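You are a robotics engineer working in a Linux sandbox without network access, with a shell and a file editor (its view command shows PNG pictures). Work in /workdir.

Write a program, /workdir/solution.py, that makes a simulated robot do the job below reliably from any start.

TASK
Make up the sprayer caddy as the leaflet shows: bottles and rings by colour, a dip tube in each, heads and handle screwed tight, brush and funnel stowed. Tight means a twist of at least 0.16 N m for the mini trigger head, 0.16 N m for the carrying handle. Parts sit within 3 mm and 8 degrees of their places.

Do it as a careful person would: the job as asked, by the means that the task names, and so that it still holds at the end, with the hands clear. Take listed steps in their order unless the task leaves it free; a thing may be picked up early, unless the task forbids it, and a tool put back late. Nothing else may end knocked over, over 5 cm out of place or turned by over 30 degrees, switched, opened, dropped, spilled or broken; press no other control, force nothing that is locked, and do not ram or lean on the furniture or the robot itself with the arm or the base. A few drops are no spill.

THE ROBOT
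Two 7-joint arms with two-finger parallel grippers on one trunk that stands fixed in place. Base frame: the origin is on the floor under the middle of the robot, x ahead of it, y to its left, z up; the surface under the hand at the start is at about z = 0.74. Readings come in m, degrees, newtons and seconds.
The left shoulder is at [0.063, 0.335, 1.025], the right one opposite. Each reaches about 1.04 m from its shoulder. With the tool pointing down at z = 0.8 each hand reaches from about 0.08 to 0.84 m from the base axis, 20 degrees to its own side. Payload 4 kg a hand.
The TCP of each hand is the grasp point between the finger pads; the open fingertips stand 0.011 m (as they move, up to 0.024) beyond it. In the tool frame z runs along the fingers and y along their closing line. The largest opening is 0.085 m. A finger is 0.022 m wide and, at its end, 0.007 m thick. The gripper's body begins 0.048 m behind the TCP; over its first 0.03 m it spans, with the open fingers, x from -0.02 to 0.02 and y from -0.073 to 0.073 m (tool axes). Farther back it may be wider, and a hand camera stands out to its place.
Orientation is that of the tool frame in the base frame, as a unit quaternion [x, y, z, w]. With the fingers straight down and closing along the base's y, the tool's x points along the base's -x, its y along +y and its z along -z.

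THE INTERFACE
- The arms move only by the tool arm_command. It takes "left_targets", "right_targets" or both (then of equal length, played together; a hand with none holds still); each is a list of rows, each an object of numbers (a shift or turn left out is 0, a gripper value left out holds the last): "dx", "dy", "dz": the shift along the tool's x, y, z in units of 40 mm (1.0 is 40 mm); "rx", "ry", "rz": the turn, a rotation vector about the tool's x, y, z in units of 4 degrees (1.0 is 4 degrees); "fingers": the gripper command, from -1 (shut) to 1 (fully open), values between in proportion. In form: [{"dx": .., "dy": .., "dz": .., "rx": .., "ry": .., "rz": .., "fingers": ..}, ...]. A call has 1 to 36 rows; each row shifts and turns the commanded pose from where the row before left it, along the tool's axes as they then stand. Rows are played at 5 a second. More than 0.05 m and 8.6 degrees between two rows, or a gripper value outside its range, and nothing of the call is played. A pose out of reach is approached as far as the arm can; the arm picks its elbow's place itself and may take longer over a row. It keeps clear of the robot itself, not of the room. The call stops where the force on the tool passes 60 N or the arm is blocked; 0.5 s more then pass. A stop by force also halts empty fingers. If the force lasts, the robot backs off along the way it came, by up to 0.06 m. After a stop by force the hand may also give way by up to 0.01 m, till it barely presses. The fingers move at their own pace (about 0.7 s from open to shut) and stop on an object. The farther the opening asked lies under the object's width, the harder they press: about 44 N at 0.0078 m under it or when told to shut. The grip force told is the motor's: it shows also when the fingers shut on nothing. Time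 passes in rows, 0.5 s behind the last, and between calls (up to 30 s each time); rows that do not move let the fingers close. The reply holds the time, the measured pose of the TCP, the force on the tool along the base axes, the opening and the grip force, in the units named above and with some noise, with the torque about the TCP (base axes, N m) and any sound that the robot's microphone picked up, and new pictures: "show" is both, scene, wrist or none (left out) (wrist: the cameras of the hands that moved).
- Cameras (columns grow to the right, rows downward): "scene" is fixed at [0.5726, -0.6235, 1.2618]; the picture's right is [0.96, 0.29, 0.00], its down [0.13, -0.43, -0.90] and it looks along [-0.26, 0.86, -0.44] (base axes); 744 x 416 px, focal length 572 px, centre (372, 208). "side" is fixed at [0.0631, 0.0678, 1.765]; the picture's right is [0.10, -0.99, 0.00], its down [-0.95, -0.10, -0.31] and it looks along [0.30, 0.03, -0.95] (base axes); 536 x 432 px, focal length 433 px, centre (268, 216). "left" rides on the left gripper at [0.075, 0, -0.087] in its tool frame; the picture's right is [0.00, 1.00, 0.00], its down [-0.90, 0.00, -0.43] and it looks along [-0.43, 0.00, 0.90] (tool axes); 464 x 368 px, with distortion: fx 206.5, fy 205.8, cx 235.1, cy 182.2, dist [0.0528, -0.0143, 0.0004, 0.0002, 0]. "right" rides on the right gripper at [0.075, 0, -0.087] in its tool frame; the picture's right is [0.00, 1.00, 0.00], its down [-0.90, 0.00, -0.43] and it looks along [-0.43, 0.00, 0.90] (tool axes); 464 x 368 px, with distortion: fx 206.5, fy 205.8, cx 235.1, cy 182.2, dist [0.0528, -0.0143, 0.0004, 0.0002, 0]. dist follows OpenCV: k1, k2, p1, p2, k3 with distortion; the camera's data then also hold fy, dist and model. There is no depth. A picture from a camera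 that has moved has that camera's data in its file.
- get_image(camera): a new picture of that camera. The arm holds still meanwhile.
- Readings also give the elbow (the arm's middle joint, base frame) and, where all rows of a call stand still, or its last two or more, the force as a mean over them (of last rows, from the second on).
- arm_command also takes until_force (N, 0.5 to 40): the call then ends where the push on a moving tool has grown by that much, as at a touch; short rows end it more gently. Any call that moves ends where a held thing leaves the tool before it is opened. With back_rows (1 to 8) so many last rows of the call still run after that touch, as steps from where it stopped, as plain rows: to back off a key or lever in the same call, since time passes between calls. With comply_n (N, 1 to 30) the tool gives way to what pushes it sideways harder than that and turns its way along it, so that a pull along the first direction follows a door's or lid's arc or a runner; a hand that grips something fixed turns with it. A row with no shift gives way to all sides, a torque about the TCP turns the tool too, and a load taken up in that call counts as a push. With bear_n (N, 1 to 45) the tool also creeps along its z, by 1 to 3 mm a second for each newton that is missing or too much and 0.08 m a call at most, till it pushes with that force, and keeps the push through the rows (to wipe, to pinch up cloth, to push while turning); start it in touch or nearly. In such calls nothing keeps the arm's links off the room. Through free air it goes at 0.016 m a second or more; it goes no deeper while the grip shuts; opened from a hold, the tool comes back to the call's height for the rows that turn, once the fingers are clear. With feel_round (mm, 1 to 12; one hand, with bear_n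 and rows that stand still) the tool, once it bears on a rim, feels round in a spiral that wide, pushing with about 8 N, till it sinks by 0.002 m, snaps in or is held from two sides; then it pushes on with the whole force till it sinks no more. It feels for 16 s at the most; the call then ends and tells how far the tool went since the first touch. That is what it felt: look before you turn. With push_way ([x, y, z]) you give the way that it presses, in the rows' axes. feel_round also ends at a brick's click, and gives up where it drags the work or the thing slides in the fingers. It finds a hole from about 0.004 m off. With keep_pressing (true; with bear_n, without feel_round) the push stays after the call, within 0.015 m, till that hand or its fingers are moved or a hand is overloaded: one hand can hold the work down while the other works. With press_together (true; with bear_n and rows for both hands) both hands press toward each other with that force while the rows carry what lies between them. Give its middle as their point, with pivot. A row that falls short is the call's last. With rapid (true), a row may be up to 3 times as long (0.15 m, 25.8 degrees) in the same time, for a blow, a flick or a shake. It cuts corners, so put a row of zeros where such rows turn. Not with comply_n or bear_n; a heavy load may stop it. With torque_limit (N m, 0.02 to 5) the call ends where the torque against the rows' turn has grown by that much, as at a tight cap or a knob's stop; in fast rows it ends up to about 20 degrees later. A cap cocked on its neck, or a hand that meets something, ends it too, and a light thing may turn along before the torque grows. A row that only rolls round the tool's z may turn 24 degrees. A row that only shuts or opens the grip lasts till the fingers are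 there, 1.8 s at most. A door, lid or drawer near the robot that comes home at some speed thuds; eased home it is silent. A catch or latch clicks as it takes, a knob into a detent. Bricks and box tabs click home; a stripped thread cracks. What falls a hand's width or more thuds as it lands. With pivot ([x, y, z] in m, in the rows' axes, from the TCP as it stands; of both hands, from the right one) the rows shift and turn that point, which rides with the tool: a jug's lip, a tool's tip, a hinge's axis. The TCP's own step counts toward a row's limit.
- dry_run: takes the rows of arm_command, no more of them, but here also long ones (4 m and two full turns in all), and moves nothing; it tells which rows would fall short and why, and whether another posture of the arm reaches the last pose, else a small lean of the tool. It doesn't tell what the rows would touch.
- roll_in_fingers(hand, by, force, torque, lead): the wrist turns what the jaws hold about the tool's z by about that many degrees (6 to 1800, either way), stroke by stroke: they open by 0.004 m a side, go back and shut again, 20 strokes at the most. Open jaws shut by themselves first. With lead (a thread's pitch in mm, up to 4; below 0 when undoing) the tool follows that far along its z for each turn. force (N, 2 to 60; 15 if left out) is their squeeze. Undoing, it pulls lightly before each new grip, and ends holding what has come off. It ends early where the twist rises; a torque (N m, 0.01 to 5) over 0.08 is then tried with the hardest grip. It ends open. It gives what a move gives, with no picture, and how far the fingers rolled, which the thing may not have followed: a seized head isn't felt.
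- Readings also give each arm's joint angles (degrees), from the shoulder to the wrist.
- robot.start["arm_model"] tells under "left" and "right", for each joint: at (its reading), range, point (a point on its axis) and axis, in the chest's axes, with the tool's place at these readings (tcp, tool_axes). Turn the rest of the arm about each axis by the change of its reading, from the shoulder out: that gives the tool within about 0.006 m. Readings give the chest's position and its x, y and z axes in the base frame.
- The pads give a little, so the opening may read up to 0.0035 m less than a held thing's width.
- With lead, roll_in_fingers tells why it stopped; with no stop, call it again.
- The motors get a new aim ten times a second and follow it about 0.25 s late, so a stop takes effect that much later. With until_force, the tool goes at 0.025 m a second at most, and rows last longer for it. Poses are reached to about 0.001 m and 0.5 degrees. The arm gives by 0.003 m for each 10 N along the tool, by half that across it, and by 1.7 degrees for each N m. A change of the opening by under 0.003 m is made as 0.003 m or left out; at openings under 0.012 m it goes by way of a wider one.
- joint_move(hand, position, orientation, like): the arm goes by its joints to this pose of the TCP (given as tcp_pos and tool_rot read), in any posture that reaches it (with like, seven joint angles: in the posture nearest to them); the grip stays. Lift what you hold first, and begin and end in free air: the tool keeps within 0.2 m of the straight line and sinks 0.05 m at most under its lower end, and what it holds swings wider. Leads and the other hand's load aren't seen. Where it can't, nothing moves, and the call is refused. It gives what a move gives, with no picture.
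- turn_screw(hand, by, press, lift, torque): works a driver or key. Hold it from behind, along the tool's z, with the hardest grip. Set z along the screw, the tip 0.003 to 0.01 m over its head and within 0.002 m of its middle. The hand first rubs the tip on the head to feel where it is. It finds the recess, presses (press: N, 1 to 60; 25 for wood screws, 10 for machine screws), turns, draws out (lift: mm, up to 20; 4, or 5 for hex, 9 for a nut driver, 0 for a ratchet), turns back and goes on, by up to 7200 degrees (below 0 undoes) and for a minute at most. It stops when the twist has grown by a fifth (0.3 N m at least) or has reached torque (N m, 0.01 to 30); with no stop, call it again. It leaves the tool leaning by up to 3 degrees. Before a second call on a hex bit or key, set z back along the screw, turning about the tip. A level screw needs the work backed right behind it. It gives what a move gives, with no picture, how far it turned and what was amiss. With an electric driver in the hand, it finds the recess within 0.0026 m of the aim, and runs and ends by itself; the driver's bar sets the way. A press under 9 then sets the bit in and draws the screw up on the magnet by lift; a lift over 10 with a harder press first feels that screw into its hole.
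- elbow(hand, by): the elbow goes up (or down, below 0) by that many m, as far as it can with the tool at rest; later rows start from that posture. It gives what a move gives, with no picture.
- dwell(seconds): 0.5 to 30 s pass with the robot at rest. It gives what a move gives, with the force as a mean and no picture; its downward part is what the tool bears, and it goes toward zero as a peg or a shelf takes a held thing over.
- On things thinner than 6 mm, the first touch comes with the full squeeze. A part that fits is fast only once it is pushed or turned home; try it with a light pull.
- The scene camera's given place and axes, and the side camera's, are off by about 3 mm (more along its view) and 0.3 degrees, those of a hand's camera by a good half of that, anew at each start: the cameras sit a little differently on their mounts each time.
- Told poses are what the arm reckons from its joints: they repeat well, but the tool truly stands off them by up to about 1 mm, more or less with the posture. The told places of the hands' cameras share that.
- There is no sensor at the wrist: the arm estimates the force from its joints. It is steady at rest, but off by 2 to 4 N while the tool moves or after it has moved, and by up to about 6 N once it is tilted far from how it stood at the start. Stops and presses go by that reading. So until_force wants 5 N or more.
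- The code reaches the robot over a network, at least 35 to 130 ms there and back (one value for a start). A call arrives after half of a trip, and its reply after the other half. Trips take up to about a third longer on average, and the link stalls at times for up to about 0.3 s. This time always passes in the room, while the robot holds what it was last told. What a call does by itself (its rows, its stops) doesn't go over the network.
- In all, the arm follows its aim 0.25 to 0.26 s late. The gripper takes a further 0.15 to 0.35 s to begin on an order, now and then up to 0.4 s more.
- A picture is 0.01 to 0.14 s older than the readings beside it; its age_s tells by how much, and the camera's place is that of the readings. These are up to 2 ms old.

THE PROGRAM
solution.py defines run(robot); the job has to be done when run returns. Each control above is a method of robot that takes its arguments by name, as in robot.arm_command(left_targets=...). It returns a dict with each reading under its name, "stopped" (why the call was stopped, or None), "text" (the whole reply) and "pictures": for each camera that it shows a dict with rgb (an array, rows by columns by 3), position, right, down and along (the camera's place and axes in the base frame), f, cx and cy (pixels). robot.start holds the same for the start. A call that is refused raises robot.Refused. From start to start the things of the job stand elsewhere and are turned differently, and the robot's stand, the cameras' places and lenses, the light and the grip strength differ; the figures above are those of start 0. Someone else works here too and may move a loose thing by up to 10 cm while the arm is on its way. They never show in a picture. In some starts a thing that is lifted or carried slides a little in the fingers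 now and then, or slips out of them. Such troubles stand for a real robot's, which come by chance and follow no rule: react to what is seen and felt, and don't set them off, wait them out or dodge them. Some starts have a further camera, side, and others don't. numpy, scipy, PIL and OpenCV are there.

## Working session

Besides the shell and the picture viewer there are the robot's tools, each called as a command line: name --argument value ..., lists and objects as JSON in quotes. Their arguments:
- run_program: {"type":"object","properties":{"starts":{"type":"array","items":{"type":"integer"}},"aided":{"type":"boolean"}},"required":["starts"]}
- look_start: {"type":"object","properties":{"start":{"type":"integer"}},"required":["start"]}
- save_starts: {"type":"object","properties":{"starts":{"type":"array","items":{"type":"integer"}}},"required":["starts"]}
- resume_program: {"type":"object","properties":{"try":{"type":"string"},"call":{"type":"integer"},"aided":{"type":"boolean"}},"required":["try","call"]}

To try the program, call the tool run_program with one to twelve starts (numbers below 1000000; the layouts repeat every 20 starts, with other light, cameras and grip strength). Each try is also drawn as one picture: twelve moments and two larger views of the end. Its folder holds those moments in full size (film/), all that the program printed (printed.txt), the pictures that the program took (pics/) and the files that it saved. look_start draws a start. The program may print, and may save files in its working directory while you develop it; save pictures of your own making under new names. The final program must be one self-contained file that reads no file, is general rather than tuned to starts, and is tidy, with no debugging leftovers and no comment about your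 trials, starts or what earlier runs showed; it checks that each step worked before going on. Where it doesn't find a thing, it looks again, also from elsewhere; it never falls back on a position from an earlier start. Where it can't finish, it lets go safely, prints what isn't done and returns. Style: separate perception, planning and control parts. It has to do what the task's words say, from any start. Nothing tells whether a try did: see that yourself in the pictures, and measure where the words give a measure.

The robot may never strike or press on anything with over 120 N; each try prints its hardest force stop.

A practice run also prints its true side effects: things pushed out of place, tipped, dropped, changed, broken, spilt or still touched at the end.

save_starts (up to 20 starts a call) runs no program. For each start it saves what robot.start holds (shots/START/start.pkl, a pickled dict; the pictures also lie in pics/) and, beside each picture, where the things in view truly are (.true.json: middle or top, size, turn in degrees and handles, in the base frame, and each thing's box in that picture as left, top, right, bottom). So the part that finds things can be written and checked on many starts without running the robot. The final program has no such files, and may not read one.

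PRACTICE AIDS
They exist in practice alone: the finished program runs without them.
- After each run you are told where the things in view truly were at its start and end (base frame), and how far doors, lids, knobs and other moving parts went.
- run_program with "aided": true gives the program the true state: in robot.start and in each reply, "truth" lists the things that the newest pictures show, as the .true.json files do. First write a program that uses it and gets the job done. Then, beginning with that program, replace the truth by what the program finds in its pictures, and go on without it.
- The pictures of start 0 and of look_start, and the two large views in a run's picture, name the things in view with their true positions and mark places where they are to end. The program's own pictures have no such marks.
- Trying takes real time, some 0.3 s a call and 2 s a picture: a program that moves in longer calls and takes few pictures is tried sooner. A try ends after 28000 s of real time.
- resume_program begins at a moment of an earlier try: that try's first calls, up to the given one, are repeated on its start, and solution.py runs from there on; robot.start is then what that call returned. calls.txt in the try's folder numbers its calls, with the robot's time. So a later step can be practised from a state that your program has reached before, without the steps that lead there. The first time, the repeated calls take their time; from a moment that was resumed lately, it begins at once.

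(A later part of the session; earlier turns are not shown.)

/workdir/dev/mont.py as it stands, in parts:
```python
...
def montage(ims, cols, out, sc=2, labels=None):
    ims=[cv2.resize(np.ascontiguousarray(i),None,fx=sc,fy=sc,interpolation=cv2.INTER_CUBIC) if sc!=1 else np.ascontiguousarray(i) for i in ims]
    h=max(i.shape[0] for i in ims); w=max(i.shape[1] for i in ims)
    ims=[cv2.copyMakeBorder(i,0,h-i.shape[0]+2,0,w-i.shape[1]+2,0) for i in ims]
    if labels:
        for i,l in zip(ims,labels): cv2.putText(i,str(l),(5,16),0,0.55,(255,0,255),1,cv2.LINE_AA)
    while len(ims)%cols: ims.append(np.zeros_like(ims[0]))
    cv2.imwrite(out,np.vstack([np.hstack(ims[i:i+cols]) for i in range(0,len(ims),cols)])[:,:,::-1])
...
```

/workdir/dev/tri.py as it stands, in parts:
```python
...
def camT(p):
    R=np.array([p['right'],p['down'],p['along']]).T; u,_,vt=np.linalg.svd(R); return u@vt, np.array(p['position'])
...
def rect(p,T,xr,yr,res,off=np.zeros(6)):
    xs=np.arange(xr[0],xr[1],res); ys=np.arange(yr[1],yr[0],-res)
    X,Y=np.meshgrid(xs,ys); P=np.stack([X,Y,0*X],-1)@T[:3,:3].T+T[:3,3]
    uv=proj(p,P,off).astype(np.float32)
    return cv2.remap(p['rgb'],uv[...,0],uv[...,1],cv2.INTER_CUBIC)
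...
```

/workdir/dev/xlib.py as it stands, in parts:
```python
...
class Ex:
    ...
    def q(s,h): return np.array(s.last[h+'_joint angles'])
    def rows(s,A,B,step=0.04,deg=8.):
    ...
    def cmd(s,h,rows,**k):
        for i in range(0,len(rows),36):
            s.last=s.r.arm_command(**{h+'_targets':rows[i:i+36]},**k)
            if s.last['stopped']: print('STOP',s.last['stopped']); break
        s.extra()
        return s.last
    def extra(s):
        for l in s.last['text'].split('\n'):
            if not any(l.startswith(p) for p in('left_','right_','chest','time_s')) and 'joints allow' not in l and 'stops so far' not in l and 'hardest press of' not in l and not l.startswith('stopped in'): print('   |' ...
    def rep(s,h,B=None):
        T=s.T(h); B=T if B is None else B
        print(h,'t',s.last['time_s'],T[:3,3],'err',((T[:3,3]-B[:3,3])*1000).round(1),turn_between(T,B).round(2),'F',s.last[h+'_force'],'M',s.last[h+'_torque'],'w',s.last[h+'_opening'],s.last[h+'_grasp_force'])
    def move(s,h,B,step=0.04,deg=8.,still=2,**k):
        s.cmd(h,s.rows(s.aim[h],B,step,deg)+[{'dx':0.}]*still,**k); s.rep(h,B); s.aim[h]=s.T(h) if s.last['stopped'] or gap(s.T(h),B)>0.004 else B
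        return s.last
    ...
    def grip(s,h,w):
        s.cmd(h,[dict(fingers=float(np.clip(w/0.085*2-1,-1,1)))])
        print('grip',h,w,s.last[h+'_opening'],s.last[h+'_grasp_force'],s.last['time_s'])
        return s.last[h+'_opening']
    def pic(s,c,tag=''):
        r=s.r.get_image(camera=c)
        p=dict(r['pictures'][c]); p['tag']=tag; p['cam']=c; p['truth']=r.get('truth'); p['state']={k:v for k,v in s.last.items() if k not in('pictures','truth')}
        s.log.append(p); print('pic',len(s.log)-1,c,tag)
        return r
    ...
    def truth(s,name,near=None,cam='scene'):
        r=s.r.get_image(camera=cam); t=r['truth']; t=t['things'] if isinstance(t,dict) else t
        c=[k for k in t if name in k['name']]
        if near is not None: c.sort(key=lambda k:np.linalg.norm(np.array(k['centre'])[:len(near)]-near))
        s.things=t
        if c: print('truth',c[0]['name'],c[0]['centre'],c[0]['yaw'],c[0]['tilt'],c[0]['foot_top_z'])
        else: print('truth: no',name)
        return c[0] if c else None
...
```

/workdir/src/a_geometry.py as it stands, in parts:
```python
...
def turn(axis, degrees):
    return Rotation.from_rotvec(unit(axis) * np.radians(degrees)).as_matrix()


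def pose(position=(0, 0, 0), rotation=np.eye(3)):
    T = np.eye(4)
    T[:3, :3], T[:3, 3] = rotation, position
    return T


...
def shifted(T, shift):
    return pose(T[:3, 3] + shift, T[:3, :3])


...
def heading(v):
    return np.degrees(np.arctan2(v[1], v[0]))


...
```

resume_program --try "007_start0" --call 82 --aided true

```text
start 0: the program ran to its end; ended at 155 s after 17 calls; force stops 0; side effects: cd head1 is still touched; picture: runs/009_start0/film.png
truly, at the start (base frame, m): sprayer caddy middle [0.434, 0.188, 0.765], turned -93.0 degrees; blue square bottle middle [0.281, 0.458, 0.79], turned 3.0 degrees; blue neck ring middle [0.299, 0.25, 0.744], turned 65.0 degrees; dip tube middle [0.505, -0.152, 0.799], turned 85.0 degrees; red square bottle middle [0.335, 0.344, 0.79], turned -74.0 degrees; red neck ring middle [0.246, 0.369, 0.744], turned 121.0 degrees; dip tube middle [0.469, -0.149, 0.799], turned 85.0 degrees; yellow square bottle middle [0.456, 0.36, 0.79], turned -153.0 degrees; yellow neck ring middle [0.251, 0.103, 0.744], turned 88.0 degrees; dip tube middle [0.433, -0.146, 0.799], turned 85.0 degrees; green square bottle middle [0.358, 0.409, 0.79], turned 90.0 degrees; green neck ring middle [0.249, 0.161, 0.744], turned 91.0 degrees; dip tube middle [0.397, -0.143, 0.799], turned 85.0 degrees; neck brush middle [0.357, -0.14, 0.798], turned 85.0 degrees; mini funnel middle [0.307, -0.136, 0.78], turned 85.0 degrees; mini trigger head middle [0.484, 0.002, 0.758], turned 165.0 degrees
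truly, at the end (base frame, m): sprayer caddy middle [0.434, 0.188, 0.765], turned -93.0 degrees; blue square bottle middle [0.281, 0.458, 0.79], turned 3.0 degrees; blue neck ring middle [0.299, 0.25, 0.744], turned 65.0 degrees; dip tube middle [0.505, -0.152, 0.799], turned 85.0 degrees; red square bottle middle [0.335, 0.344, 0.79], turned -74.0 degrees; red neck ring middle [0.246, 0.369, 0.744], turned 121.0 degrees; dip tube middle [0.469, -0.149, 0.799], turned 85.0 degrees; yellow square bottle middle [0.456, 0.36, 0.79], turned -153.0 degrees; yellow neck ring middle [0.251, 0.103, 0.744], turned 88.0 degrees; dip tube middle [0.433, -0.146, 0.799], turned 85.0 degrees; green square bottle middle [0.382, 0.142, 0.797], turned 87.0 degrees; green neck ring middle [0.382, 0.141, 0.829], turned 89.0 degrees; dip tube middle [0.383, 0.142, 0.812], turned 81.0 degrees; neck brush middle [0.357, -0.14, 0.798], turned 85.0 degrees; mini funnel middle [0.308, -0.136, 0.78], turned 85.0 degrees; mini trigger head middle [0.484, 0.002, 0.758], turned 165.0 degrees
view (40, 0, -15) 15.13333575495966 0.8744861275666628 0.12013533873229809 [-15.  58.  -9.  77. -29.  95. 148.]
left t 124.2 [0.4544 0.23   0.8803] err [-0.2  0.3 -0.1] 0.33 F [-3.4, 1.8, 0.0] M [-0.17, -0.26, 0.79] w 0.05 0.1
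right t 125.6 [0.381  0.1417 0.9641] err [-0.1  0.4  0.2] 0.0 F [0.3, 0.4, -0.3] M [-0.08, 0.12, 0.25] w 0.018 29.1
right t 136.9 [0.3815 0.1415 0.9646] err [0.4 0.2 0.7] 0.26 F [0.8, 1.3, -0.4] M [-0.05, 0.13, 0.01] w 0.018 29.3
right t 138.3 [0.3814 0.142  0.9141] err [0.3 0.7 0.2] 0.16 F [0.9, 1.0, 0.5] M [0.08, 0.21, 0.13] w 0.018 29.4
[ 38.3  46.5 -35.7  69.3  26.2  72.1 104.9]
pic 0 left over
STOP stopped in row 4 (right hand): the force on the tool changed by as much as was asked; the commanded pose now lies on the row's line, as far along as the tool got
right t 140.4 [0.3816 0.1413 0.8938] err [ 0.5  0.  24.9] 0.18 F [0.6, 0.1, 1.0] M [0.14, 0.28, -0.02] w 0.018 30.0
pic 1 left touch
None
right t 145.2 [0.3817 0.141  0.8928] err [0. 0. 0.] 0.0 F [-0.5, -2.6, 5.8] M [0.04, 0.11, -0.12] w 0.018 29.6
[ 46.2  44.4 -18.1  71.3  13.6  66.6  41.1]
pic 2 left turned
stopped in row 2 (right hand): the torque grew by the amount asked; the commanded pose is now the measured one
right t 147.0 [0.3816 0.1414 0.8928] err [0. 0. 0.] 0.0 F [0.4, -0.7, 1.3] M [0.12, -0.07, -0.04] w 0.018 29.3
[ 48.3  44.  -14.1  71.1  10.6  66.5  26.7]
pic 3 left turned
stopped in row 7 (right hand): the torque grew by the amount asked; the commanded pose is now the measured one
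right t 150.3 [0.3814 0.1414 0.8926] err [0. 0. 0.] 0.0 F [-0.5, -0.1, 1.6] M [0.26, -0.12, -0.02] w 0.018 29.3
[ 56.9  42.9   2.8  71.7  -2.4  65.9 -34.2]
pic 4 left turned
None
right t 154.9 [0.382  0.1425 0.8915] err [0. 0. 0.] 0.0 F [-0.5, -0.2, 6.1] M [0.1, 0.0, -0.03] w 0.018 29.5
[ 65.8  43.6  20.   72.4 -15.3  66.6 -96.6]
pic 5 left turned
truth sprayer caddy [0.434, 0.188, 0.765] -93.0 0 [0.74, 0.79]
```

```bash
cd /workdir; cat > dev/crop.py <<'E'
import sys; sys.path.insert(0,'/workdir/dev')
from tri import *; from mont import montage
import glob
def crop(p,X,half,size=300):
    R,c=camT(p); d=np.array(X)-c; d/=np.linalg.norm(d)
    r=np.cross(d,[0,0,1]); r/=np.linalg.norm(r); up=np.cross(r,d)
    T=np.eye(4); T[:3,0]=r; T[:3,1]=up; T[:3,2]=-d; T[:3,3]=X
    return rect(p,T,(-half,half),(-half,half),2*half/size)
if __name__=='__main__':
    f=sorted(glob.glob(f'/workdir/runs/{sys.argv[1]}*/log.pkl'))[-1]
    L=pickle.load(open(f,'rb')); idx=eval(sys.argv[2]); X=eval(sys.argv[3]); half=float(sys.argv[4])
    montage([crop(L[i],X,half) for i in idx],min(6,len(idx)),'/workdir/v/m.png',1,[f"{i} {L[i]['tag']}" for i in idx])
E
python3 dev/crop.py 009 "range(6)" "[0.381,0.142,0.855]" 0.045
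```

```text
(no output)
```

View /workdir/v/m.png

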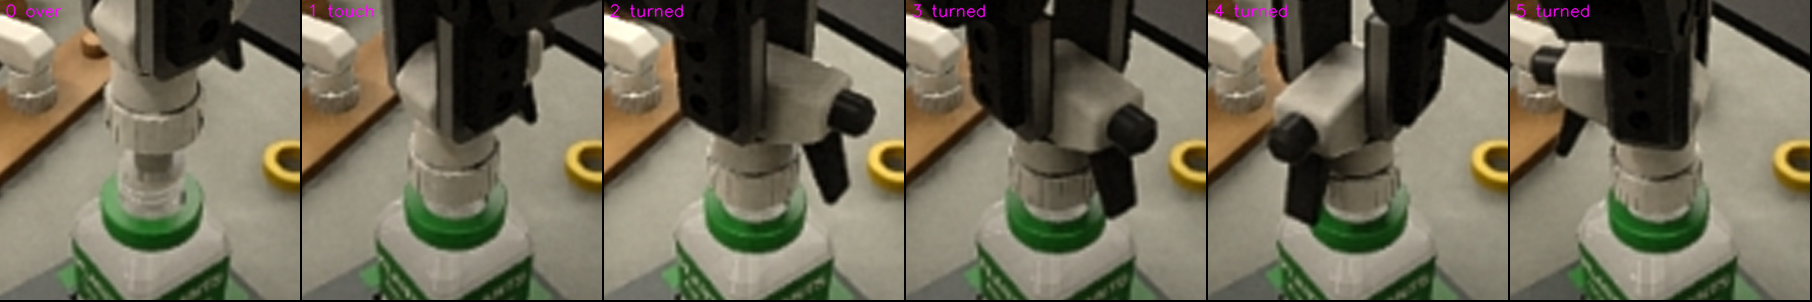

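```bash
cd /workdir; cat runs/009_start0/calls.txt | tail -4; cat > dev/x6.py <<'E'
def main(x,robot):
    P=np.array([0.381,0.142]); h='right'
    x.truth('trigger',P,'left'); print([t['name'] for t in x.things])
    def regrip(back):
        x.grip(h,0.045); A=x.T(h); x.move(h,shifted(A,0.03*Z)); B=A@pose(rotation=turn(Z,-back))
        x.cmd(h,[{'rz':-back/4/10}]*10); x.aim[h]=shifted(B,0.03*Z); x.move(h,shifted(B,0.001*Z),step=0.015); x.grip(h,0.01); print(x.q(h))
    for n in range(3):
        regrip(180)
        for k in range(12):
            x.last=robot.arm_command(right_targets=[{'rz':15/4/2,'dz':0.003*15/360/2/0.04}]*2+[{'dx':0.}]*3); x.extra()
            T=x.T(h); print(n,k,'yaw %.1f z %.4f'%(heading(T[:3,0]),T[2,3]),'F',x.last['right_force'],'M',x.last['right_torque'],x.last['right_opening'])
            if k%4==3:
                x.truth('green square',None,'left'); x.truth('caddy');x.truth('trigger',P,'left')
        x.pic('left','turned')
E
cat src/a_geometry.py src/d_arm.py dev/xlib.py dev/x6.py > solution.py
```

```text
96 150.4 s get_image
97 154.9 s arm_command
98 155.1 s get_image
99 155.2 s get_image
```

resume_program --try "009_start0" --call 98 --aided true

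```text
start 0: the program ran to its end; ended at 254 s after 82 calls; force stops 0; side effects: none; picture: runs/010_start0/film.png
truly, at the start (base frame, m): sprayer caddy middle [0.434, 0.188, 0.765], turned -93.0 degrees; blue square bottle middle [0.281, 0.458, 0.79], turned 3.0 degrees; blue neck ring middle [0.299, 0.25, 0.744], turned 65.0 degrees; dip tube middle [0.505, -0.152, 0.799], turned 85.0 degrees; red square bottle middle [0.335, 0.344, 0.79], turned -74.0 degrees; red neck ring middle [0.246, 0.369, 0.744], turned 121.0 degrees; dip tube middle [0.469, -0.149, 0.799], turned 85.0 degrees; yellow square bottle middle [0.456, 0.36, 0.79], turned -153.0 degrees; yellow neck ring middle [0.251, 0.103, 0.744], turned 88.0 degrees; dip tube middle [0.433, -0.146, 0.799], turned 85.0 degrees; green square bottle middle [0.358, 0.409, 0.79], turned 90.0 degrees; green neck ring middle [0.249, 0.161, 0.744], turned 91.0 degrees; dip tube middle [0.397, -0.143, 0.799], turned 85.0 degrees; neck brush middle [0.357, -0.14, 0.798], turned 85.0 degrees; mini funnel middle [0.307, -0.136, 0.78], turned 85.0 degrees; mini trigger head middle [0.484, 0.002, 0.758], turned 165.0 degrees
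truly, at the end (base frame, m): sprayer caddy middle [0.43, 0.184, 0.765], turned -89.0 degrees; blue square bottle middle [0.281, 0.458, 0.79], turned 3.0 degrees; blue neck ring middle [0.299, 0.25, 0.744], turned 65.0 degrees; dip tube middle [0.505, -0.152, 0.799], turned 85.0 degrees; red square bottle middle [0.335, 0.344, 0.79], turned -74.0 degrees; red neck ring middle [0.246, 0.369, 0.744], turned 121.0 degrees; dip tube middle [0.469, -0.149, 0.799], turned 85.0 degrees; yellow square bottle middle [0.456, 0.36, 0.79], turned -153.0 degrees; yellow neck ring middle [0.251, 0.103, 0.744], turned 88.0 degrees; dip tube middle [0.433, -0.146, 0.799], turned 85.0 degrees; green square bottle middle [0.38, 0.133, 0.796], turned 91.0 degrees; green neck ring middle [0.381, 0.133, 0.828], turned 92.0 degrees; dip tube middle [0.38, 0.134, 0.812], turned 85.0 degrees; neck brush middle [0.357, -0.14, 0.798], turned 85.0 degrees; mini funnel middle [0.308, -0.136, 0.78], turned 85.0 degrees; mini trigger head middle [0.484, 0.002, 0.758], turned 165.0 degrees
tle [0.38, 0.133, 0.797] 89.0 1 [0.746, 0.847]
truth sprayer caddy [0.43, 0.184, 0.765] -89.0 0 [0.74, 0.79]
truth mini trigger head [0.484, 0.002, 0.758] 165.0 103 [0.732, 0.785]
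1 8 yaw 153.4 z 0.9092 F [0.0, 0.9, 3.6] M [-0.02, -0.01, -0.01] 0.0105
1 9 yaw 138.5 z 0.9094 F [-0.1, 0.3, 4.0] M [0.08, -0.13, -0.01] 0.01
1 10 yaw 123.7 z 0.9096 F [0.6, 0.9, 3.8] M [-0.07, -0.03, -0.01] 0.01
1 11 yaw 108.6 z 0.9092 F [1.3, 0.8, 5.0] M [0.02, 0.01, 0.04] 0.0105
truth green square bottle [0.377, 0.133, 0.798] 90.0 5 [0.745, 0.85]
truth sprayer caddy [0.43, 0.184, 0.765] -89.0 0 [0.74, 0.79]
truth mini trigger head [0.484, 0.002, 0.758] 165.0 103 [0.732, 0.785]
pic 1 left turned
grip right 0.045 0.0452 0.0 222.1
right t 227.3 [0.3783 0.1428 0.9471] err [ 4.1 -0.7  7.6] 166.79 F [-0.7, 0.5, 0.0] M [0.21, -0.2, 0.05] w 0.0452 0.0
right t 232.3 [0.3778 0.1433 0.918 ] err [ 3.6 -0.2  7.5] 166.95 F [0.5, 1.0, 0.1] M [-0.01, -0.04, 0.02] w 0.0452 0.0
grip right 0.01 0.0105 0.0 233.7
[ 26.2  65.9 -83.8  68.2  64.4  93.   27.8]
2 0 yaw 106.8 z 0.9177 F [-0.3, 0.6, 0.0] M [0.12, 0.01, 0.17] 0.0105
2 1 yaw 91.8 z 0.9175 F [0.1, -0.4, -0.7] M [0.24, 0.09, 0.09] 0.0105
2 2 yaw 76.9 z 0.9172 F [-0.6, -0.3, 0.3] M [0.12, -0.15, 0.06] 0.0105
2 3 yaw 61.8 z 0.9171 F [0.3, 1.1, 0.2] M [0.02, 0.06, 0.0] 0.0105
truth green square bottle [0.38, 0.133, 0.796] 91.0 0 [0.746, 0.847]
truth sprayer caddy [0.43, 0.184, 0.765] -89.0 0 [0.74, 0.79]
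truth mini trigger head [0.484, 0.002, 0.758] 165.0 103 [0.732, 0.785]
2 4 yaw 46.9 z 0.9171 F [0.2, -0.5, -0.5] M [0.3, 0.1, 0.07] 0.0105
2 5 yaw 31.8 z 0.9168 F [0.6, -1.0, 0.6] M [0.3, -0.05, -0.07] 0.0105
2 6 yaw 16.7 z 0.9170 F [0.9, -0.3, -1.0] M [0.18, 0.05, 0.06] 0.0105
2 7 yaw 1.8 z 0.9165 F [-0.1, 0.4, 1.1] M [-0.11, 0.04, 0.13] 0.0105
truth green square bottle [0.38, 0.133, 0.796] 91.0 0 [0.746, 0.847]
truth sprayer caddy [0.43, 0.184, 0.765] -89.0 0 [0.74, 0.79]
truth mini trigger head [0.484, 0.002, 0.758] 165.0 103 [0.732, 0.785]
2 8 yaw -13.1 z 0.9159 F [-0.4, 1.0, -0.5] M [-0.04, -0.15, 0.12] 0.0105
2 9 yaw -28.2 z 0.9159 F [0.3, 0.0, 0.6] M [-0.02, 0.04, 0.16] 0.0105
2 10 yaw -43.2 z 0.9156 F [-1.1, -0.8, -0.7] M [0.33, -0.31, 0.19] 0.0105
2 11 yaw -58.2 z 0.9155 F [-0.6, -0.3, 0.2] M [0.14, 0.14, -0.11] 0.0105
truth green square bottle [0.38, 0.133, 0.796] 91.0 0 [0.746, 0.847]
truth sprayer caddy [0.43, 0.184, 0.765] -89.0 0 [0.74, 0.79]
truth mini trigger head [0.484, 0.002, 0.758] 165.0 103 [0.732, 0.785]
pic 2 left turned
```

```bash
cd /workdir; cat runs/010_start0/printed.txt | cut -c1-220
```

```text
truth mini trigger head [0.484, 0.002, 0.758] 165.0 103 [0.732, 0.785]
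['sprayer caddy', 'blue square bottle', 'blue neck ring', 'dip tube', 'red square bottle', 'red neck ring', 'dip tube', 'yellow square bottle', 'yellow neck ring', 'dip tube', 'green square bottle', 'green neck ring', 'd
grip right 0.045 0.0447 0.1 156.8
right t 158.0 [0.3811 0.1421 0.9195] err [-0.9 -0.4 -2.2] 0.0 F [-0.3, -0.1, 0.3] M [0.2, -0.11, 0.14] w 0.0447 0.0
right t 162.8 [0.3811 0.1414 0.8898] err [-0.9 -1.1 -2.9] 0.44 F [0.5, 0.3, -0.4] M [0.06, 0.14, 0.14] w 0.0447 0.0
grip right 0.01 0.018 37.9 164.7
[ 29.6  56.5 -59.9  70.6  47.3  77.9  41.7]
0 0 yaw 112.8 z 0.8900 F [0.2, 1.0, -0.2] M [0.01, 0.01, 0.03] 0.018
0 1 yaw 97.9 z 0.8899 F [-0.2, -0.3, -0.2] M [0.18, -0.01, 0.18] 0.018
0 2 yaw 82.9 z 0.8898 F [-0.6, 0.2, 0.4] M [0.15, 0.01, 0.16] 0.018
0 3 yaw 67.8 z 0.8895 F [-0.8, 0.7, 0.4] M [-0.08, -0.11, 0.05] 0.018
truth green square bottle [0.381, 0.141, 0.797] 84.0 0 [0.746, 0.847]
truth sprayer caddy [0.434, 0.188, 0.765] -93.0 0 [0.74, 0.79]
truth mini trigger head [0.484, 0.002, 0.758] 165.0 103 [0.732, 0.785]
0 4 yaw 52.9 z 0.8893 F [-0.4, 0.1, 0.0] M [-0.05, -0.13, 0.05] 0.018
0 5 yaw 38.0 z 0.8891 F [-0.2, -0.5, 2.1] M [-0.07, 0.03, 0.1] 0.018
0 6 yaw 22.7 z 0.8890 F [-0.6, 1.0, 3.4] M [-0.13, 0.02, 0.08] 0.018
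0 7 yaw 8.1 z 0.8889 F [0.0, -0.4, 3.5] M [0.17, -0.19, 0.06] 0.018
truth green square bottle [0.381, 0.141, 0.797] 84.0 0 [0.746, 0.847]
truth sprayer caddy [0.434, 0.188, 0.765] -93.0 0 [0.74, 0.79]
truth mini trigger head [0.484, 0.002, 0.758] 165.0 103 [0.732, 0.785]
0 8 yaw -7.0 z 0.8888 F [0.1, -0.1, 3.1] M [-0.07, 0.18, 0.1] 0.018
0 9 yaw -22.1 z 0.8886 F [-0.7, -0.8, 3.3] M [0.11, -0.04, 0.04] 0.018
0 10 yaw -37.3 z 0.8885 F [-0.3, -0.6, 3.3] M [0.14, 0.02, 0.11] 0.018
0 11 yaw -52.0 z 0.8881 F [0.5, -0.8, 3.1] M [-0.08, 0.13, 0.06] 0.018
truth green square bottle [0.381, 0.141, 0.796] 84.0 0 [0.746, 0.847]
truth sprayer caddy [0.434, 0.188, 0.765] -93.0 0 [0.74, 0.79]
truth mini trigger head [0.484, 0.002, 0.758] 165.0 103 [0.732, 0.785]
pic 0 left turned
grip right 0.045 0.0447 0.1 186.4
right t 192.0 [0.3816 0.1421 0.9122] err [ 0.1  0.6 -4.9] 179.85 F [0.3, -0.1, 0.5] M [0.32, 0.11, 0.05] w 0.0447 0.0
   | right hand out of reach, approached as far as the arm can: row 9 (row 9: joint 6, 7 at its end (1 is at the shoulder); short by 0.002 m and 15.0 degrees)
right t 198.9 [0.3775 0.1427 0.9005] err [-4.   1.2 12.4] 147.38 F [-5.8, -1.4, 26.8] M [-0.2, 0.35, 0.12] w 0.0508 21.6
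grip right 0.01 0.0275 10.7 200.1
[  28.6   81.4 -110.4   69.3   87.9  111.7  175.1]
1 0 yaw -86.5 z 0.9095 F [0.0, 1.3, 0.2] M [-0.06, -0.01, 0.06] 0.0105
1 1 yaw -101.4 z 0.9093 F [0.1, -0.5, -0.3] M [0.12, 0.01, 0.09] 0.0105
1 2 yaw -116.4 z 0.9091 F [0.7, 0.4, -0.9] M [0.14, 0.1, 0.26] 0.0105
1 3 yaw -131.3 z 0.9091 F [0.1, 0.6, -0.3] M [-0.04, -0.17, 0.15] 0.0105
truth green square bottle [0.38, 0.134, 0.796] 90.0 0 [0.746, 0.847]
truth sprayer caddy [0.43, 0.184, 0.765] -89.0 0 [0.74, 0.79]
truth mini trigger head [0.484, 0.002, 0.758] 165.0 103 [0.732, 0.785]
1 4 yaw -146.3 z 0.9091 F [0.8, -0.3, 0.4] M [0.22, 0.13, 0.15] 0.0105
1 5 yaw -161.4 z 0.9091 F [0.0, 1.0, 2.2] M [0.04, -0.22, -0.07] 0.0105
1 6 yaw -176.4 z 0.9091 F [1.0, 0.0, 2.9] M [0.12, 0.1, 0.09] 0.0105
1 7 yaw 168.6 z 0.9091 F [0.9, 0.6, 2.5] M [0.05, -0.04, 0.06] 0.0105
truth green square bottle [0.38, 0.133, 0.797] 89.0 1 [0.746, 0.847]
truth sprayer caddy [0.43, 0.184, 0.765] -89.0 0 [0.74, 0.79]
truth mini trigger head [0.484, 0.002, 0.758] 165.0 103 [0.732, 0.785]
1 8 yaw 153.4 z 0.9092 F [0.0, 0.9, 3.6] M [-0.02, -0.01, -0.01] 0.0105
1 9 yaw 138.5 z 0.9094 F [-0.1, 0.3, 4.0] M [0.08, -0.13, -0.01] 0.01
1 10 yaw 123.7 z 0.9096 F [0.6, 0.9, 3.8] M [-0.07, -0.03, -0.01] 0.01
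1 11 yaw 108.6 z 0.9092 F [1.3, 0.8, 5.0] M [0.02, 0.01, 0.04] 0.0105
truth green square bottle [0.377, 0.133, 0.798] 90.0 5 [0.745, 0.85]
truth sprayer caddy [0.43, 0.184, 0.765] -89.0 0 [0.74, 0.79]
truth mini trigger head [0.484, 0.002, 0.758] 165.0 103 [0.732, 0.785]
pic 1 left turned
grip right 0.045 0.0452 0.0 222.1
right t 227.3 [0.3783 0.1428 0.9471] err [ 4.1 -0.7  7.6] 166.79 F [-0.7, 0.5, 0.0] M [0.21, -0.2, 0.05] w 0.0452 0.0
right t 232.3 [0.3778 0.1433 0.918 ] err [ 3.6 -0.2  7.5] 166.95 F [0.5, 1.0, 0.1] M [-0.01, -0.04, 0.02] w 0.0452 0.0
grip right 0.01 0.0105 0.0 233.7
[ 26.2  65.9 -83.8  68.2  64.4  93.   27.8]
2 0 yaw 106.8 z 0.9177 F [-0.3, 0.6, 0.0] M [0.12, 0.01, 0.17] 0.0105
2 1 yaw 91.8 z 0.9175 F [0.1, -0.4, -0.7] M [0.24, 0.09, 0.09] 0.0105
2 2 yaw 76.9 z 0.9172 F [-0.6, -0.3, 0.3] M [0.12, -0.15, 0.06] 0.0105
2 3 yaw 61.8 z 0.9171 F [0.3, 1.1, 0.2] M [0.02, 0.06, 0.0] 0.0105
truth green square bottle [0.38, 0.133, 0.796] 91.0 0 [0.746, 0.847]
truth sprayer caddy [0.43, 0.184, 0.765] -89.0 0 [0.74, 0.79]
truth mini trigger head [0.484, 0.002, 0.758] 165.0 103 [0.732, 0.785]
2 4 yaw 46.9 z 0.9171 F [0.2, -0.5, -0.5] M [0.3, 0.1, 0.07] 0.0105
2 5 yaw 31.8 z 0.9168 F [0.6, -1.0, 0.6] M [0.3, -0.05, -0.07] 0.0105
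2 6 yaw 16.7 z 0.9170 F [0.9, -0.3, -1.0] M [0.18, 0.05, 0.06] 0.0105
2 7 yaw 1.8 z 0.9165 F [-0.1, 0.4, 1.1] M [-0.11, 0.04, 0.13] 0.0105
truth green square bottle [0.38, 0.133, 0.796] 91.0 0 [0.746, 0.847]
truth sprayer caddy [0.43, 0.184, 0.765] -89.0 0 [0.74, 0.79]
truth mini trigger head [0.484, 0.002, 0.758] 165.0 103 [0.732, 0.785]
2 8 yaw -13.1 z 0.9159 F [-0.4, 1.0, -0.5] M [-0.04, -0.15, 0.12] 0.0105
2 9 yaw -28.2 z 0.9159 F [0.3, 0.0, 0.6] M [-0.02, 0.04, 0.16] 0.0105
2 10 yaw -43.2 z 0.9156 F [-1.1, -0.8, -0.7] M [0.33, -0.31, 0.19] 0.0105
2 11 yaw -58.2 z 0.9155 F [-0.6, -0.3, 0.2] M [0.14, 0.14, -0.11] 0.0105
truth green square bottle [0.38, 0.133, 0.796] 91.0 0 [0.746, 0.847]
truth sprayer caddy [0.43, 0.184, 0.765] -89.0 0 [0.74, 0.79]
truth mini trigger head [0.484, 0.002, 0.758] 165.0 103 [0.732, 0.785]
pic 2 left turned
```

```bash
cd /workdir; cat > dev/x6.py <<'E'
def main(x,robot):
    P=np.array([0.381,0.142]); h='right'
    def fix(B):
        for i in range(2):
            x.aim[h]=x.T(h); x.cmd(h,x.rows(x.T(h),B,0.015)+[{'dx':0.}]*2)
    def regrip(back):
        A=x.T(h); x.grip(h,0.045); x.cmd(h,[{'dz':-0.75}]); B=A@pose(rotation=turn(Z,-back))
        x.cmd(h,[{'rz':-2.5}]*(back//10)+[{'dx':0.}]*2); x.cmd(h,x.rows(x.T(h),B,0.015)+[{'dx':0.}]*2); x.grip(h,0.01); x.rep(h,B); print(x.q(h))
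    hi=0
    for n in range(3):
        regrip(180)
        for k in range(12):
            x.last=robot.arm_command(right_targets=[{'rz':15/4/2,'dz':0.003*15/360/2/0.04}]*2+[{'dx':0.}]*2); x.extra()
            T=x.T(h); print(n,k,'yaw %.1f z %.4f'%(heading(T[:3,0]),T[2,3]),'F',x.last['right_force'],'M',x.last['right_torque'],x.last['right_opening'])
            if x.last['right_torque'][2]>0.3:
                hi+=1; x.truth('caddy'); x.pic('left')
            if hi>4: return
        x.pic('left','turned'); x.truth('caddy')
E
cat src/a_geometry.py src/d_arm.py dev/xlib.py dev/x6.py > solution.py
```

```text
(no output)
```

resume_program --try "009_start0" --call 98 --aided true

```text
start 0: the program ran to its end; ended at 238 s after 63 calls; force stops 0; side effects: cd head1 is still touched; picture: runs/011_start0/film.png
truly, at the start (base frame, m): sprayer caddy middle [0.434, 0.188, 0.765], turned -93.0 degrees; blue square bottle middle [0.281, 0.458, 0.79], turned 3.0 degrees; blue neck ring middle [0.299, 0.25, 0.744], turned 65.0 degrees; dip tube middle [0.505, -0.152, 0.799], turned 85.0 degrees; red square bottle middle [0.335, 0.344, 0.79], turned -74.0 degrees; red neck ring middle [0.246, 0.369, 0.744], turned 121.0 degrees; dip tube middle [0.469, -0.149, 0.799], turned 85.0 degrees; yellow square bottle middle [0.456, 0.36, 0.79], turned -153.0 degrees; yellow neck ring middle [0.251, 0.103, 0.744], turned 88.0 degrees; dip tube middle [0.433, -0.146, 0.799], turned 85.0 degrees; green square bottle middle [0.358, 0.409, 0.79], turned 90.0 degrees; green neck ring middle [0.249, 0.161, 0.744], turned 91.0 degrees; dip tube middle [0.397, -0.143, 0.799], turned 85.0 degrees; neck brush middle [0.357, -0.14, 0.798], turned 85.0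 degrees; mini funnel middle [0.307, -0.136, 0.78], turned 85.0 degrees; mini trigger head middle [0.484, 0.002, 0.758], turned 165.0 degrees
truly, at the end (base frame, m): sprayer caddy middle [0.446, 0.165, 0.765], turned -118.0 degrees; blue square bottle middle [0.281, 0.458, 0.79], turned 3.0 degrees; blue neck ring middle [0.299, 0.25, 0.744], turned 65.0 degrees; dip tube middle [0.505, -0.152, 0.799], turned 85.0 degrees; red square bottle middle [0.335, 0.344, 0.79], turned -74.0 degrees; red neck ring middle [0.246, 0.369, 0.744], turned 121.0 degrees; dip tube middle [0.469, -0.149, 0.799], turned 85.0 degrees; yellow square bottle middle [0.456, 0.36, 0.79], turned -153.0 degrees; yellow neck ring middle [0.251, 0.103, 0.744], turned 88.0 degrees; dip tube middle [0.433, -0.146, 0.799], turned 85.0 degrees; green square bottle middle [0.379, 0.144, 0.797], turned 59.0 degrees; green neck ring middle [0.379, 0.144, 0.829], turned 61.0 degrees; dip tube middle [0.38, 0.144, 0.812], turned 51.0 degrees; neck brush middle [0.357, -0.14, 0.798], turned 85.0 degrees; mini funnel middle [0.308, -0.136, 0.78], turned 85.0 degrees; mini trigger head middle [0.484, 0.002, 0.758], turned 165.0 degrees
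 0.79]
grip right 0.045 0.0447 0.1 183.8
grip right 0.01 0.018 38.9 192.5
right t 192.5 [0.381  0.142  0.8903] err [-0.5 -0.1  0.3] 0.28 F [0.3, 0.0, 0.7] M [0.1, -0.03, 0.21] w 0.018 38.9
[ 44.5  45.3 -21.3  70.9  15.6  67.1  61.4]
1 0 yaw 112.7 z 0.8903 F [0.2, -0.6, 0.6] M [0.08, -0.11, -0.06] 0.018
1 1 yaw 98.1 z 0.8903 F [-1.7, -1.4, -0.8] M [0.16, -0.33, -0.02] 0.018
1 2 yaw 83.0 z 0.8902 F [-0.8, -0.2, 0.5] M [-0.05, 0.11, 0.02] 0.018
1 3 yaw 67.7 z 0.8902 F [-0.9, -0.6, 1.0] M [-0.06, 0.11, 0.08] 0.018
1 4 yaw 52.9 z 0.8900 F [-1.5, 1.3, 1.6] M [-0.4, 0.17, 0.03] 0.018
1 5 yaw 37.8 z 0.8898 F [-1.1, 0.2, 2.9] M [0.18, 0.25, 0.11] 0.018
1 6 yaw 23.0 z 0.8896 F [-1.9, -0.3, 4.0] M [0.28, 0.2, 0.07] 0.018
1 7 yaw 8.0 z 0.8894 F [-2.7, 0.1, 2.1] M [0.42, 0.04, 0.19] 0.018
1 8 yaw -7.3 z 0.8893 F [-0.5, 2.0, 3.7] M [0.36, 0.24, 0.12] 0.018
1 9 yaw -22.1 z 0.8891 F [-2.3, 2.3, 2.4] M [0.24, -0.02, 0.1] 0.018
1 10 yaw -37.3 z 0.8892 F [-0.5, 1.3, 2.2] M [0.56, 0.05, 0.11] 0.018
1 11 yaw -52.1 z 0.8890 F [-1.4, 3.2, 2.8] M [0.32, -0.18, 0.0] 0.018
pic 1 left turned
truth sprayer caddy [0.433, 0.189, 0.765] -94.0 0 [0.74, 0.79]
grip right 0.045 0.0447 0.1 210.9
grip right 0.01 0.018 38.8 219.6
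right t 219.6 [0.3812 0.143  0.8888] err [-0.1  0.1 -0.2] 0.4 F [-0.8, 0.5, 0.5] M [0.12, 0.07, -0.15] w 0.018 38.8
[ 45.1  45.3 -19.7  70.8  13.8  66.8  63.3]
2 0 yaw 112.8 z 0.8888 F [0.3, 1.1, 0.4] M [0.04, -0.07, 0.1] 0.018
2 1 yaw 98.0 z 0.8887 F [-1.0, 0.1, -0.9] M [0.2, -0.07, 0.14] 0.018
2 2 yaw 83.2 z 0.8885 F [1.3, 0.9, -0.4] M [0.25, 0.01, 0.0] 0.018
2 3 yaw 68.2 z 0.8884 F [1.3, 0.7, 1.5] M [0.22, -0.39, 0.1] 0.018
2 4 yaw 53.0 z 0.8883 F [1.0, 0.7, 1.1] M [0.07, -0.24, 0.14] 0.018
2 5 yaw 37.9 z 0.8880 F [1.9, 0.3, 2.5] M [0.24, -0.43, 0.19] 0.018
2 6 yaw 23.2 z 0.8879 F [2.0, -0.3, 2.7] M [0.03, -0.55, -0.04] 0.018
2 7 yaw 7.9 z 0.8878 F [1.6, -1.6, 2.3] M [0.2, -0.54, 0.1] 0.018
2 8 yaw -6.8 z 0.8876 F [2.1, -0.9, 2.5] M [0.2, -0.42, -0.07] 0.018
2 9 yaw -21.5 z 0.8877 F [-0.5, 1.2, 2.2] M [0.0, -0.16, 0.36] 0.018
truth sprayer caddy [0.433, 0.19, 0.765] -96.0 0 [0.74, 0.79]
pic 2 left 
2 10 yaw -36.5 z 0.8878 F [-1.7, 2.3, 2.0] M [0.43, -0.25, 0.41] 0.018
truth sprayer caddy [0.44, 0.182, 0.765] -105.0 0 [0.74, 0.79]
pic 3 left 
2 11 yaw -51.4 z 0.8877 F [0.7, 0.2, 3.3] M [0.08, 0.06, 0.35] 0.018
truth sprayer caddy [0.446, 0.165, 0.765] -118.0 0 [0.74, 0.79]
pic 4 left 
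pic 5 left turned
truth sprayer caddy [0.446, 0.165, 0.765] -118.0 0 [0.74, 0.79]
```

```bash
cd /workdir; cat runs/011_start0/printed.txt | cut -c1-220
```

```text
grip right 0.045 0.0447 0.1 156.7
grip right 0.01 0.018 38.6 165.4
right t 165.4 [0.3822 0.1429 0.8914] err [ 0.2  0.4 -0.2] 0.44 F [0.4, -0.9, 1.4] M [0.37, 0.14, -0.01] w 0.018 38.6
[ 43.   45.4 -24.   71.3  17.5  66.7  60.5]
0 0 yaw 113.0 z 0.8914 F [0.6, -0.9, -0.1] M [0.23, 0.2, -0.02] 0.018
0 1 yaw 98.0 z 0.8913 F [0.1, -1.3, -0.3] M [0.16, 0.11, 0.16] 0.018
0 2 yaw 83.2 z 0.8912 F [1.7, 0.4, -0.5] M [-0.06, -0.01, 0.23] 0.018
0 3 yaw 68.1 z 0.8910 F [0.9, 0.8, 0.3] M [-0.17, -0.12, 0.09] 0.018
0 4 yaw 53.3 z 0.8909 F [1.3, -0.9, -0.6] M [0.03, -0.17, 0.25] 0.018
0 5 yaw 38.2 z 0.8910 F [0.8, 0.8, 0.5] M [-0.04, -0.13, 0.04] 0.018
0 6 yaw 23.2 z 0.8908 F [0.9, -1.5, 0.4] M [0.38, -0.31, -0.02] 0.018
0 7 yaw 8.1 z 0.8906 F [0.1, -2.2, 0.9] M [-0.11, -0.11, 0.07] 0.018
0 8 yaw -6.8 z 0.8905 F [-0.5, -0.9, 2.1] M [-0.11, -0.03, -0.05] 0.018
0 9 yaw -21.9 z 0.8903 F [0.1, -1.4, 2.7] M [-0.13, 0.08, 0.14] 0.018
0 10 yaw -36.8 z 0.8901 F [0.8, -0.7, 3.8] M [-0.28, 0.16, 0.12] 0.018
0 11 yaw -52.2 z 0.8900 F [-0.1, -1.5, 3.7] M [-0.41, 0.12, -0.08] 0.018
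pic 0 left turned
truth sprayer caddy [0.433, 0.189, 0.765] -94.0 0 [0.74, 0.79]
grip right 0.045 0.0447 0.1 183.8
grip right 0.01 0.018 38.9 192.5
right t 192.5 [0.381  0.142  0.8903] err [-0.5 -0.1  0.3] 0.28 F [0.3, 0.0, 0.7] M [0.1, -0.03, 0.21] w 0.018 38.9
[ 44.5  45.3 -21.3  70.9  15.6  67.1  61.4]
1 0 yaw 112.7 z 0.8903 F [0.2, -0.6, 0.6] M [0.08, -0.11, -0.06] 0.018
1 1 yaw 98.1 z 0.8903 F [-1.7, -1.4, -0.8] M [0.16, -0.33, -0.02] 0.018
1 2 yaw 83.0 z 0.8902 F [-0.8, -0.2, 0.5] M [-0.05, 0.11, 0.02] 0.018
1 3 yaw 67.7 z 0.8902 F [-0.9, -0.6, 1.0] M [-0.06, 0.11, 0.08] 0.018
1 4 yaw 52.9 z 0.8900 F [-1.5, 1.3, 1.6] M [-0.4, 0.17, 0.03] 0.018
1 5 yaw 37.8 z 0.8898 F [-1.1, 0.2, 2.9] M [0.18, 0.25, 0.11] 0.018
1 6 yaw 23.0 z 0.8896 F [-1.9, -0.3, 4.0] M [0.28, 0.2, 0.07] 0.018
1 7 yaw 8.0 z 0.8894 F [-2.7, 0.1, 2.1] M [0.42, 0.04, 0.19] 0.018
1 8 yaw -7.3 z 0.8893 F [-0.5, 2.0, 3.7] M [0.36, 0.24, 0.12] 0.018
1 9 yaw -22.1 z 0.8891 F [-2.3, 2.3, 2.4] M [0.24, -0.02, 0.1] 0.018
1 10 yaw -37.3 z 0.8892 F [-0.5, 1.3, 2.2] M [0.56, 0.05, 0.11] 0.018
1 11 yaw -52.1 z 0.8890 F [-1.4, 3.2, 2.8] M [0.32, -0.18, 0.0] 0.018
pic 1 left turned
truth sprayer caddy [0.433, 0.189, 0.765] -94.0 0 [0.74, 0.79]
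grip right 0.045 0.0447 0.1 210.9
grip right 0.01 0.018 38.8 219.6
right t 219.6 [0.3812 0.143  0.8888] err [-0.1  0.1 -0.2] 0.4 F [-0.8, 0.5, 0.5] M [0.12, 0.07, -0.15] w 0.018 38.8
[ 45.1  45.3 -19.7  70.8  13.8  66.8  63.3]
2 0 yaw 112.8 z 0.8888 F [0.3, 1.1, 0.4] M [0.04, -0.07, 0.1] 0.018
2 1 yaw 98.0 z 0.8887 F [-1.0, 0.1, -0.9] M [0.2, -0.07, 0.14] 0.018
2 2 yaw 83.2 z 0.8885 F [1.3, 0.9, -0.4] M [0.25, 0.01, 0.0] 0.018
2 3 yaw 68.2 z 0.8884 F [1.3, 0.7, 1.5] M [0.22, -0.39, 0.1] 0.018
2 4 yaw 53.0 z 0.8883 F [1.0, 0.7, 1.1] M [0.07, -0.24, 0.14] 0.018
2 5 yaw 37.9 z 0.8880 F [1.9, 0.3, 2.5] M [0.24, -0.43, 0.19] 0.018
2 6 yaw 23.2 z 0.8879 F [2.0, -0.3, 2.7] M [0.03, -0.55, -0.04] 0.018
2 7 yaw 7.9 z 0.8878 F [1.6, -1.6, 2.3] M [0.2, -0.54, 0.1] 0.018
2 8 yaw -6.8 z 0.8876 F [2.1, -0.9, 2.5] M [0.2, -0.42, -0.07] 0.018
2 9 yaw -21.5 z 0.8877 F [-0.5, 1.2, 2.2] M [0.0, -0.16, 0.36] 0.018
truth sprayer caddy [0.433, 0.19, 0.765] -96.0 0 [0.74, 0.79]
pic 2 left 
2 10 yaw -36.5 z 0.8878 F [-1.7, 2.3, 2.0] M [0.43, -0.25, 0.41] 0.018
truth sprayer caddy [0.44, 0.182, 0.765] -105.0 0 [0.74, 0.79]
pic 3 left 
2 11 yaw -51.4 z 0.8877 F [0.7, 0.2, 3.3] M [0.08, 0.06, 0.35] 0.018
truth sprayer caddy [0.446, 0.165, 0.765] -118.0 0 [0.74, 0.79]
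pic 4 left 
pic 5 left turned
truth sprayer caddy [0.446, 0.165, 0.765] -118.0 0 [0.74, 0.79]
```

```bash
cd /workdir; grep -n "2[12][0-9]\.[0-9] s" runs/011_start0/calls.txt | tr '\n' ';'; cat > dev/x6.py <<'E'
def main(x,robot):
    h='right'
    for k in range(3):
        t0=x.last['time_s']
        x.last=robot.roll_in_fingers(hand=h,by=40,force=40,torque=0.22,lead=2.5); x.extra(); x.rep(h); print(heading(x.T(h)[:3,0]),x.q(h),x.last['stopped'],[k for k in x.last if not k.startswith(('left','right'))])
        x.truth('caddy'); x.pic('left')
E
cat src/a_geometry.py src/d_arm.py dev/xlib.py dev/x6.py > solution.py
```

```text
137:137 210.9 s arm_command;138:138 211.8 s arm_command;139:139 216.3 s arm_command;140:140 217.7 s arm_command;141:141 219.6 s arm_command;142:142 221.0 s arm_command;143:143 222.4 s arm_command;144:144 223.8 s arm_command;145:145 225.2 s arm_command;146:146 226.7 s arm_command;147:147 228.1 s arm_command;148:148 229.5 s arm_command;
```

resume_program --try "011_start0" --call 146 --aided true

```text
start 0: the program ran to its end; ended at 258 s after 9 calls; force stops 0; side effects: none; picture: runs/012_start0/film.png
truly, at the start (base frame, m): sprayer caddy middle [0.434, 0.188, 0.765], turned -93.0 degrees; blue square bottle middle [0.281, 0.458, 0.79], turned 3.0 degrees; blue neck ring middle [0.299, 0.25, 0.744], turned 65.0 degrees; dip tube middle [0.505, -0.152, 0.799], turned 85.0 degrees; red square bottle middle [0.335, 0.344, 0.79], turned -74.0 degrees; red neck ring middle [0.246, 0.369, 0.744], turned 121.0 degrees; dip tube middle [0.469, -0.149, 0.799], turned 85.0 degrees; yellow square bottle middle [0.456, 0.36, 0.79], turned -153.0 degrees; yellow neck ring middle [0.251, 0.103, 0.744], turned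 88.0 degrees; dip tube middle [0.433, -0.146, 0.799], turned 85.0 degrees; green square bottle middle [0.358, 0.409, 0.79], turned 90.0 degrees; green neck ring middle [0.249, 0.161, 0.744], turned 91.0 degrees; dip tube middle [0.397, -0.143, 0.799], turned 85.0 degrees; neck brush middle [0.357, -0.14, 0.798], turned 85.0 degrees; mini funnel middle [0.307, -0.136, 0.78], turned 85.0 degrees; mini trigger head middle [0.484, 0.002, 0.758], turned 165.0 degrees
truly, at the end (base frame, m): sprayer caddy middle [0.443, 0.177, 0.765], turned -110.0 degrees; blue square bottle middle [0.281, 0.458, 0.79], turned 3.0 degrees; blue neck ring middle [0.299, 0.25, 0.744], turned 65.0 degrees; dip tube middle [0.505, -0.152, 0.799], turned 85.0 degrees; red square bottle middle [0.335, 0.344, 0.79], turned -74.0 degrees; red neck ring middle [0.246, 0.369, 0.744], turned 121.0 degrees; dip tube middle [0.469, -0.149, 0.799], turned 85.0 degrees; yellow square bottle middle [0.456, 0.36, 0.79], turned -153.0 degrees; yellow neck ring middle [0.251, 0.103, 0.744], turned 88.0 degrees; dip tube middle [0.433, -0.146, 0.799], turned 85.0 degrees; green square bottle middle [0.38, 0.147, 0.796], turned 70.0 degrees; green neck ring middle [0.379, 0.146, 0.828], turned 70.0 degrees; dip tube middle [0.38, 0.147, 0.812], turned 64.0 degrees; neck brush middle [0.357, -0.14, 0.798], turned 85.0 degrees; mini funnel middle [0.308, -0.136, 0.78], turned 85.0 degrees; mini trigger head middle [0.484, 0.002, 0.758], turned 165.0 degrees
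   | fingers rolled: 40.0
   | strokes: 1
right t 232.2 [0.3817 0.1435 0.888 ] err [0. 0. 0.] 0.0 F [-0.5, -0.2, -0.7] M [0.2, -0.05, 0.06] w 0.0275 0.1
12.748488509533093 [ 58.   43.4   5.7  71.7  -5.5  65.6 -38.8] None ['stopped', 'text', 'time_s', 'chest position', 'chest axes', 'hardest press of base, trunk or arm so far', 'stops so far', 'fingers rolled', 'strokes', 'truth', 'pictures']
truth sprayer caddy [0.433, 0.189, 0.765] -94.0 0 [0.74, 0.79]
pic 0 left 
   | fingers rolled: 8.0
   | strokes: 2
   | stopped: the twist at the wrist rose to the torque asked for
right t 245.2 [0.3811 0.1435 0.8882] err [0. 0. 0.] 0.0 F [-0.6, 0.4, -1.0] M [0.18, 0.11, 0.14] w 0.0275 0.0
2.183257091976336 [ 59.2  43.2   8.   72.3  -7.4  65.1 -48. ] the twist at the wrist rose to the torque asked for ['stopped', 'text', 'time_s', 'chest position', 'chest axes', 'hardest press of base, trunk or arm so far', 'stops so far', 'fingers rolled', 'strokes', 'truth', 'pictures']
truth sprayer caddy [0.437, 0.185, 0.765] -101.0 0 [0.74, 0.79]
pic 1 left 
   | fingers rolled: 2.0
   | strokes: 2
   | stopped: the twist at the wrist rose to the torque asked for
right t 257.9 [0.3814 0.1435 0.8884] err [0. 0. 0.] 0.0 F [0.2, -0.2, 0.0] M [-0.01, 0.13, 0.02] w 0.0275 0.1
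-9.053048577290772 [ 60.5  43.   10.5  72.7  -9.4  64.9 -57.8] the twist at the wrist rose to the torque asked for ['stopped', 'text', 'time_s', 'chest position', 'chest axes', 'hardest press of base, trunk or arm so far', 'stops so far', 'fingers rolled', 'strokes', 'truth', 'pictures']
truth sprayer caddy [0.443, 0.177, 0.765] -110.0 0 [0.74, 0.79]
pic 2 left
```

```bash
cd /workdir; cat runs/012_start0/printed.txt | cut -c1-420
```

```text
   | fingers rolled: 40.0
   | strokes: 1
right t 232.2 [0.3817 0.1435 0.888 ] err [0. 0. 0.] 0.0 F [-0.5, -0.2, -0.7] M [0.2, -0.05, 0.06] w 0.0275 0.1
12.748488509533093 [ 58.   43.4   5.7  71.7  -5.5  65.6 -38.8] None ['stopped', 'text', 'time_s', 'chest position', 'chest axes', 'hardest press of base, trunk or arm so far', 'stops so far', 'fingers rolled', 'strokes', 'truth', 'pictures']
truth sprayer caddy [0.433, 0.189, 0.765] -94.0 0 [0.74, 0.79]
pic 0 left 
   | fingers rolled: 8.0
   | strokes: 2
   | stopped: the twist at the wrist rose to the torque asked for
right t 245.2 [0.3811 0.1435 0.8882] err [0. 0. 0.] 0.0 F [-0.6, 0.4, -1.0] M [0.18, 0.11, 0.14] w 0.0275 0.0
2.183257091976336 [ 59.2  43.2   8.   72.3  -7.4  65.1 -48. ] the twist at the wrist rose to the torque asked for ['stopped', 'text', 'time_s', 'chest position', 'chest axes', 'hardest press of base, trunk or arm so far', 'stops so far', 'fingers rolled', 'strokes', 'truth', 'pictures']
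truth sprayer caddy [0.437, 0.185, 0.765] -101.0 0 [0.74, 0.79]
pic 1 left 
   | fingers rolled: 2.0
   | strokes: 2
   | stopped: the twist at the wrist rose to the torque asked for
right t 257.9 [0.3814 0.1435 0.8884] err [0. 0. 0.] 0.0 F [0.2, -0.2, 0.0] M [-0.01, 0.13, 0.02] w 0.0275 0.1
-9.053048577290772 [ 60.5  43.   10.5  72.7  -9.4  64.9 -57.8] the twist at the wrist rose to the torque asked for ['stopped', 'text', 'time_s', 'chest position', 'chest axes', 'hardest press of base, trunk or arm so far', 'stops so far', 'fingers rolled', 'strokes', 'truth', 'pictures']
truth sprayer caddy [0.443, 0.177, 0.765] -110.0 0 [0.74, 0.79]
pic 2 left 
```

```bash
cd /workdir; python3 - <<'E'
import sys; sys.path.insert(0,'dev')
from crop import *
A=pickle.load(open('runs/012_start0/log.pkl','rb')); B=pickle.load(open('runs/011_start0/log.pkl','rb'))
L=A+B[2:5]
montage([crop(p,[0.381,0.143,0.85],0.05) for p in L],6,'v/m.png',1)
E
cat runs/012_start0/calls.txt | tail -9; ls runs/012_start0/film
```

```text
147 232.2 s roll_in_fingers
148 232.3 s get_image
149 232.4 s get_image
150 245.2 s roll_in_fingers
151 245.3 s get_image
152 245.4 s get_image
153 257.9 s roll_in_fingers
154 257.9 s get_image
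155 258.1 s get_image
00_155s.png
01_163s.png
02_172s.png
03_182s.png
04_192s.png
05_204s.png
06_232s.png
07_232s.png
08_245s.png
09_245s.png
10_258s.png
11_258s.png
```

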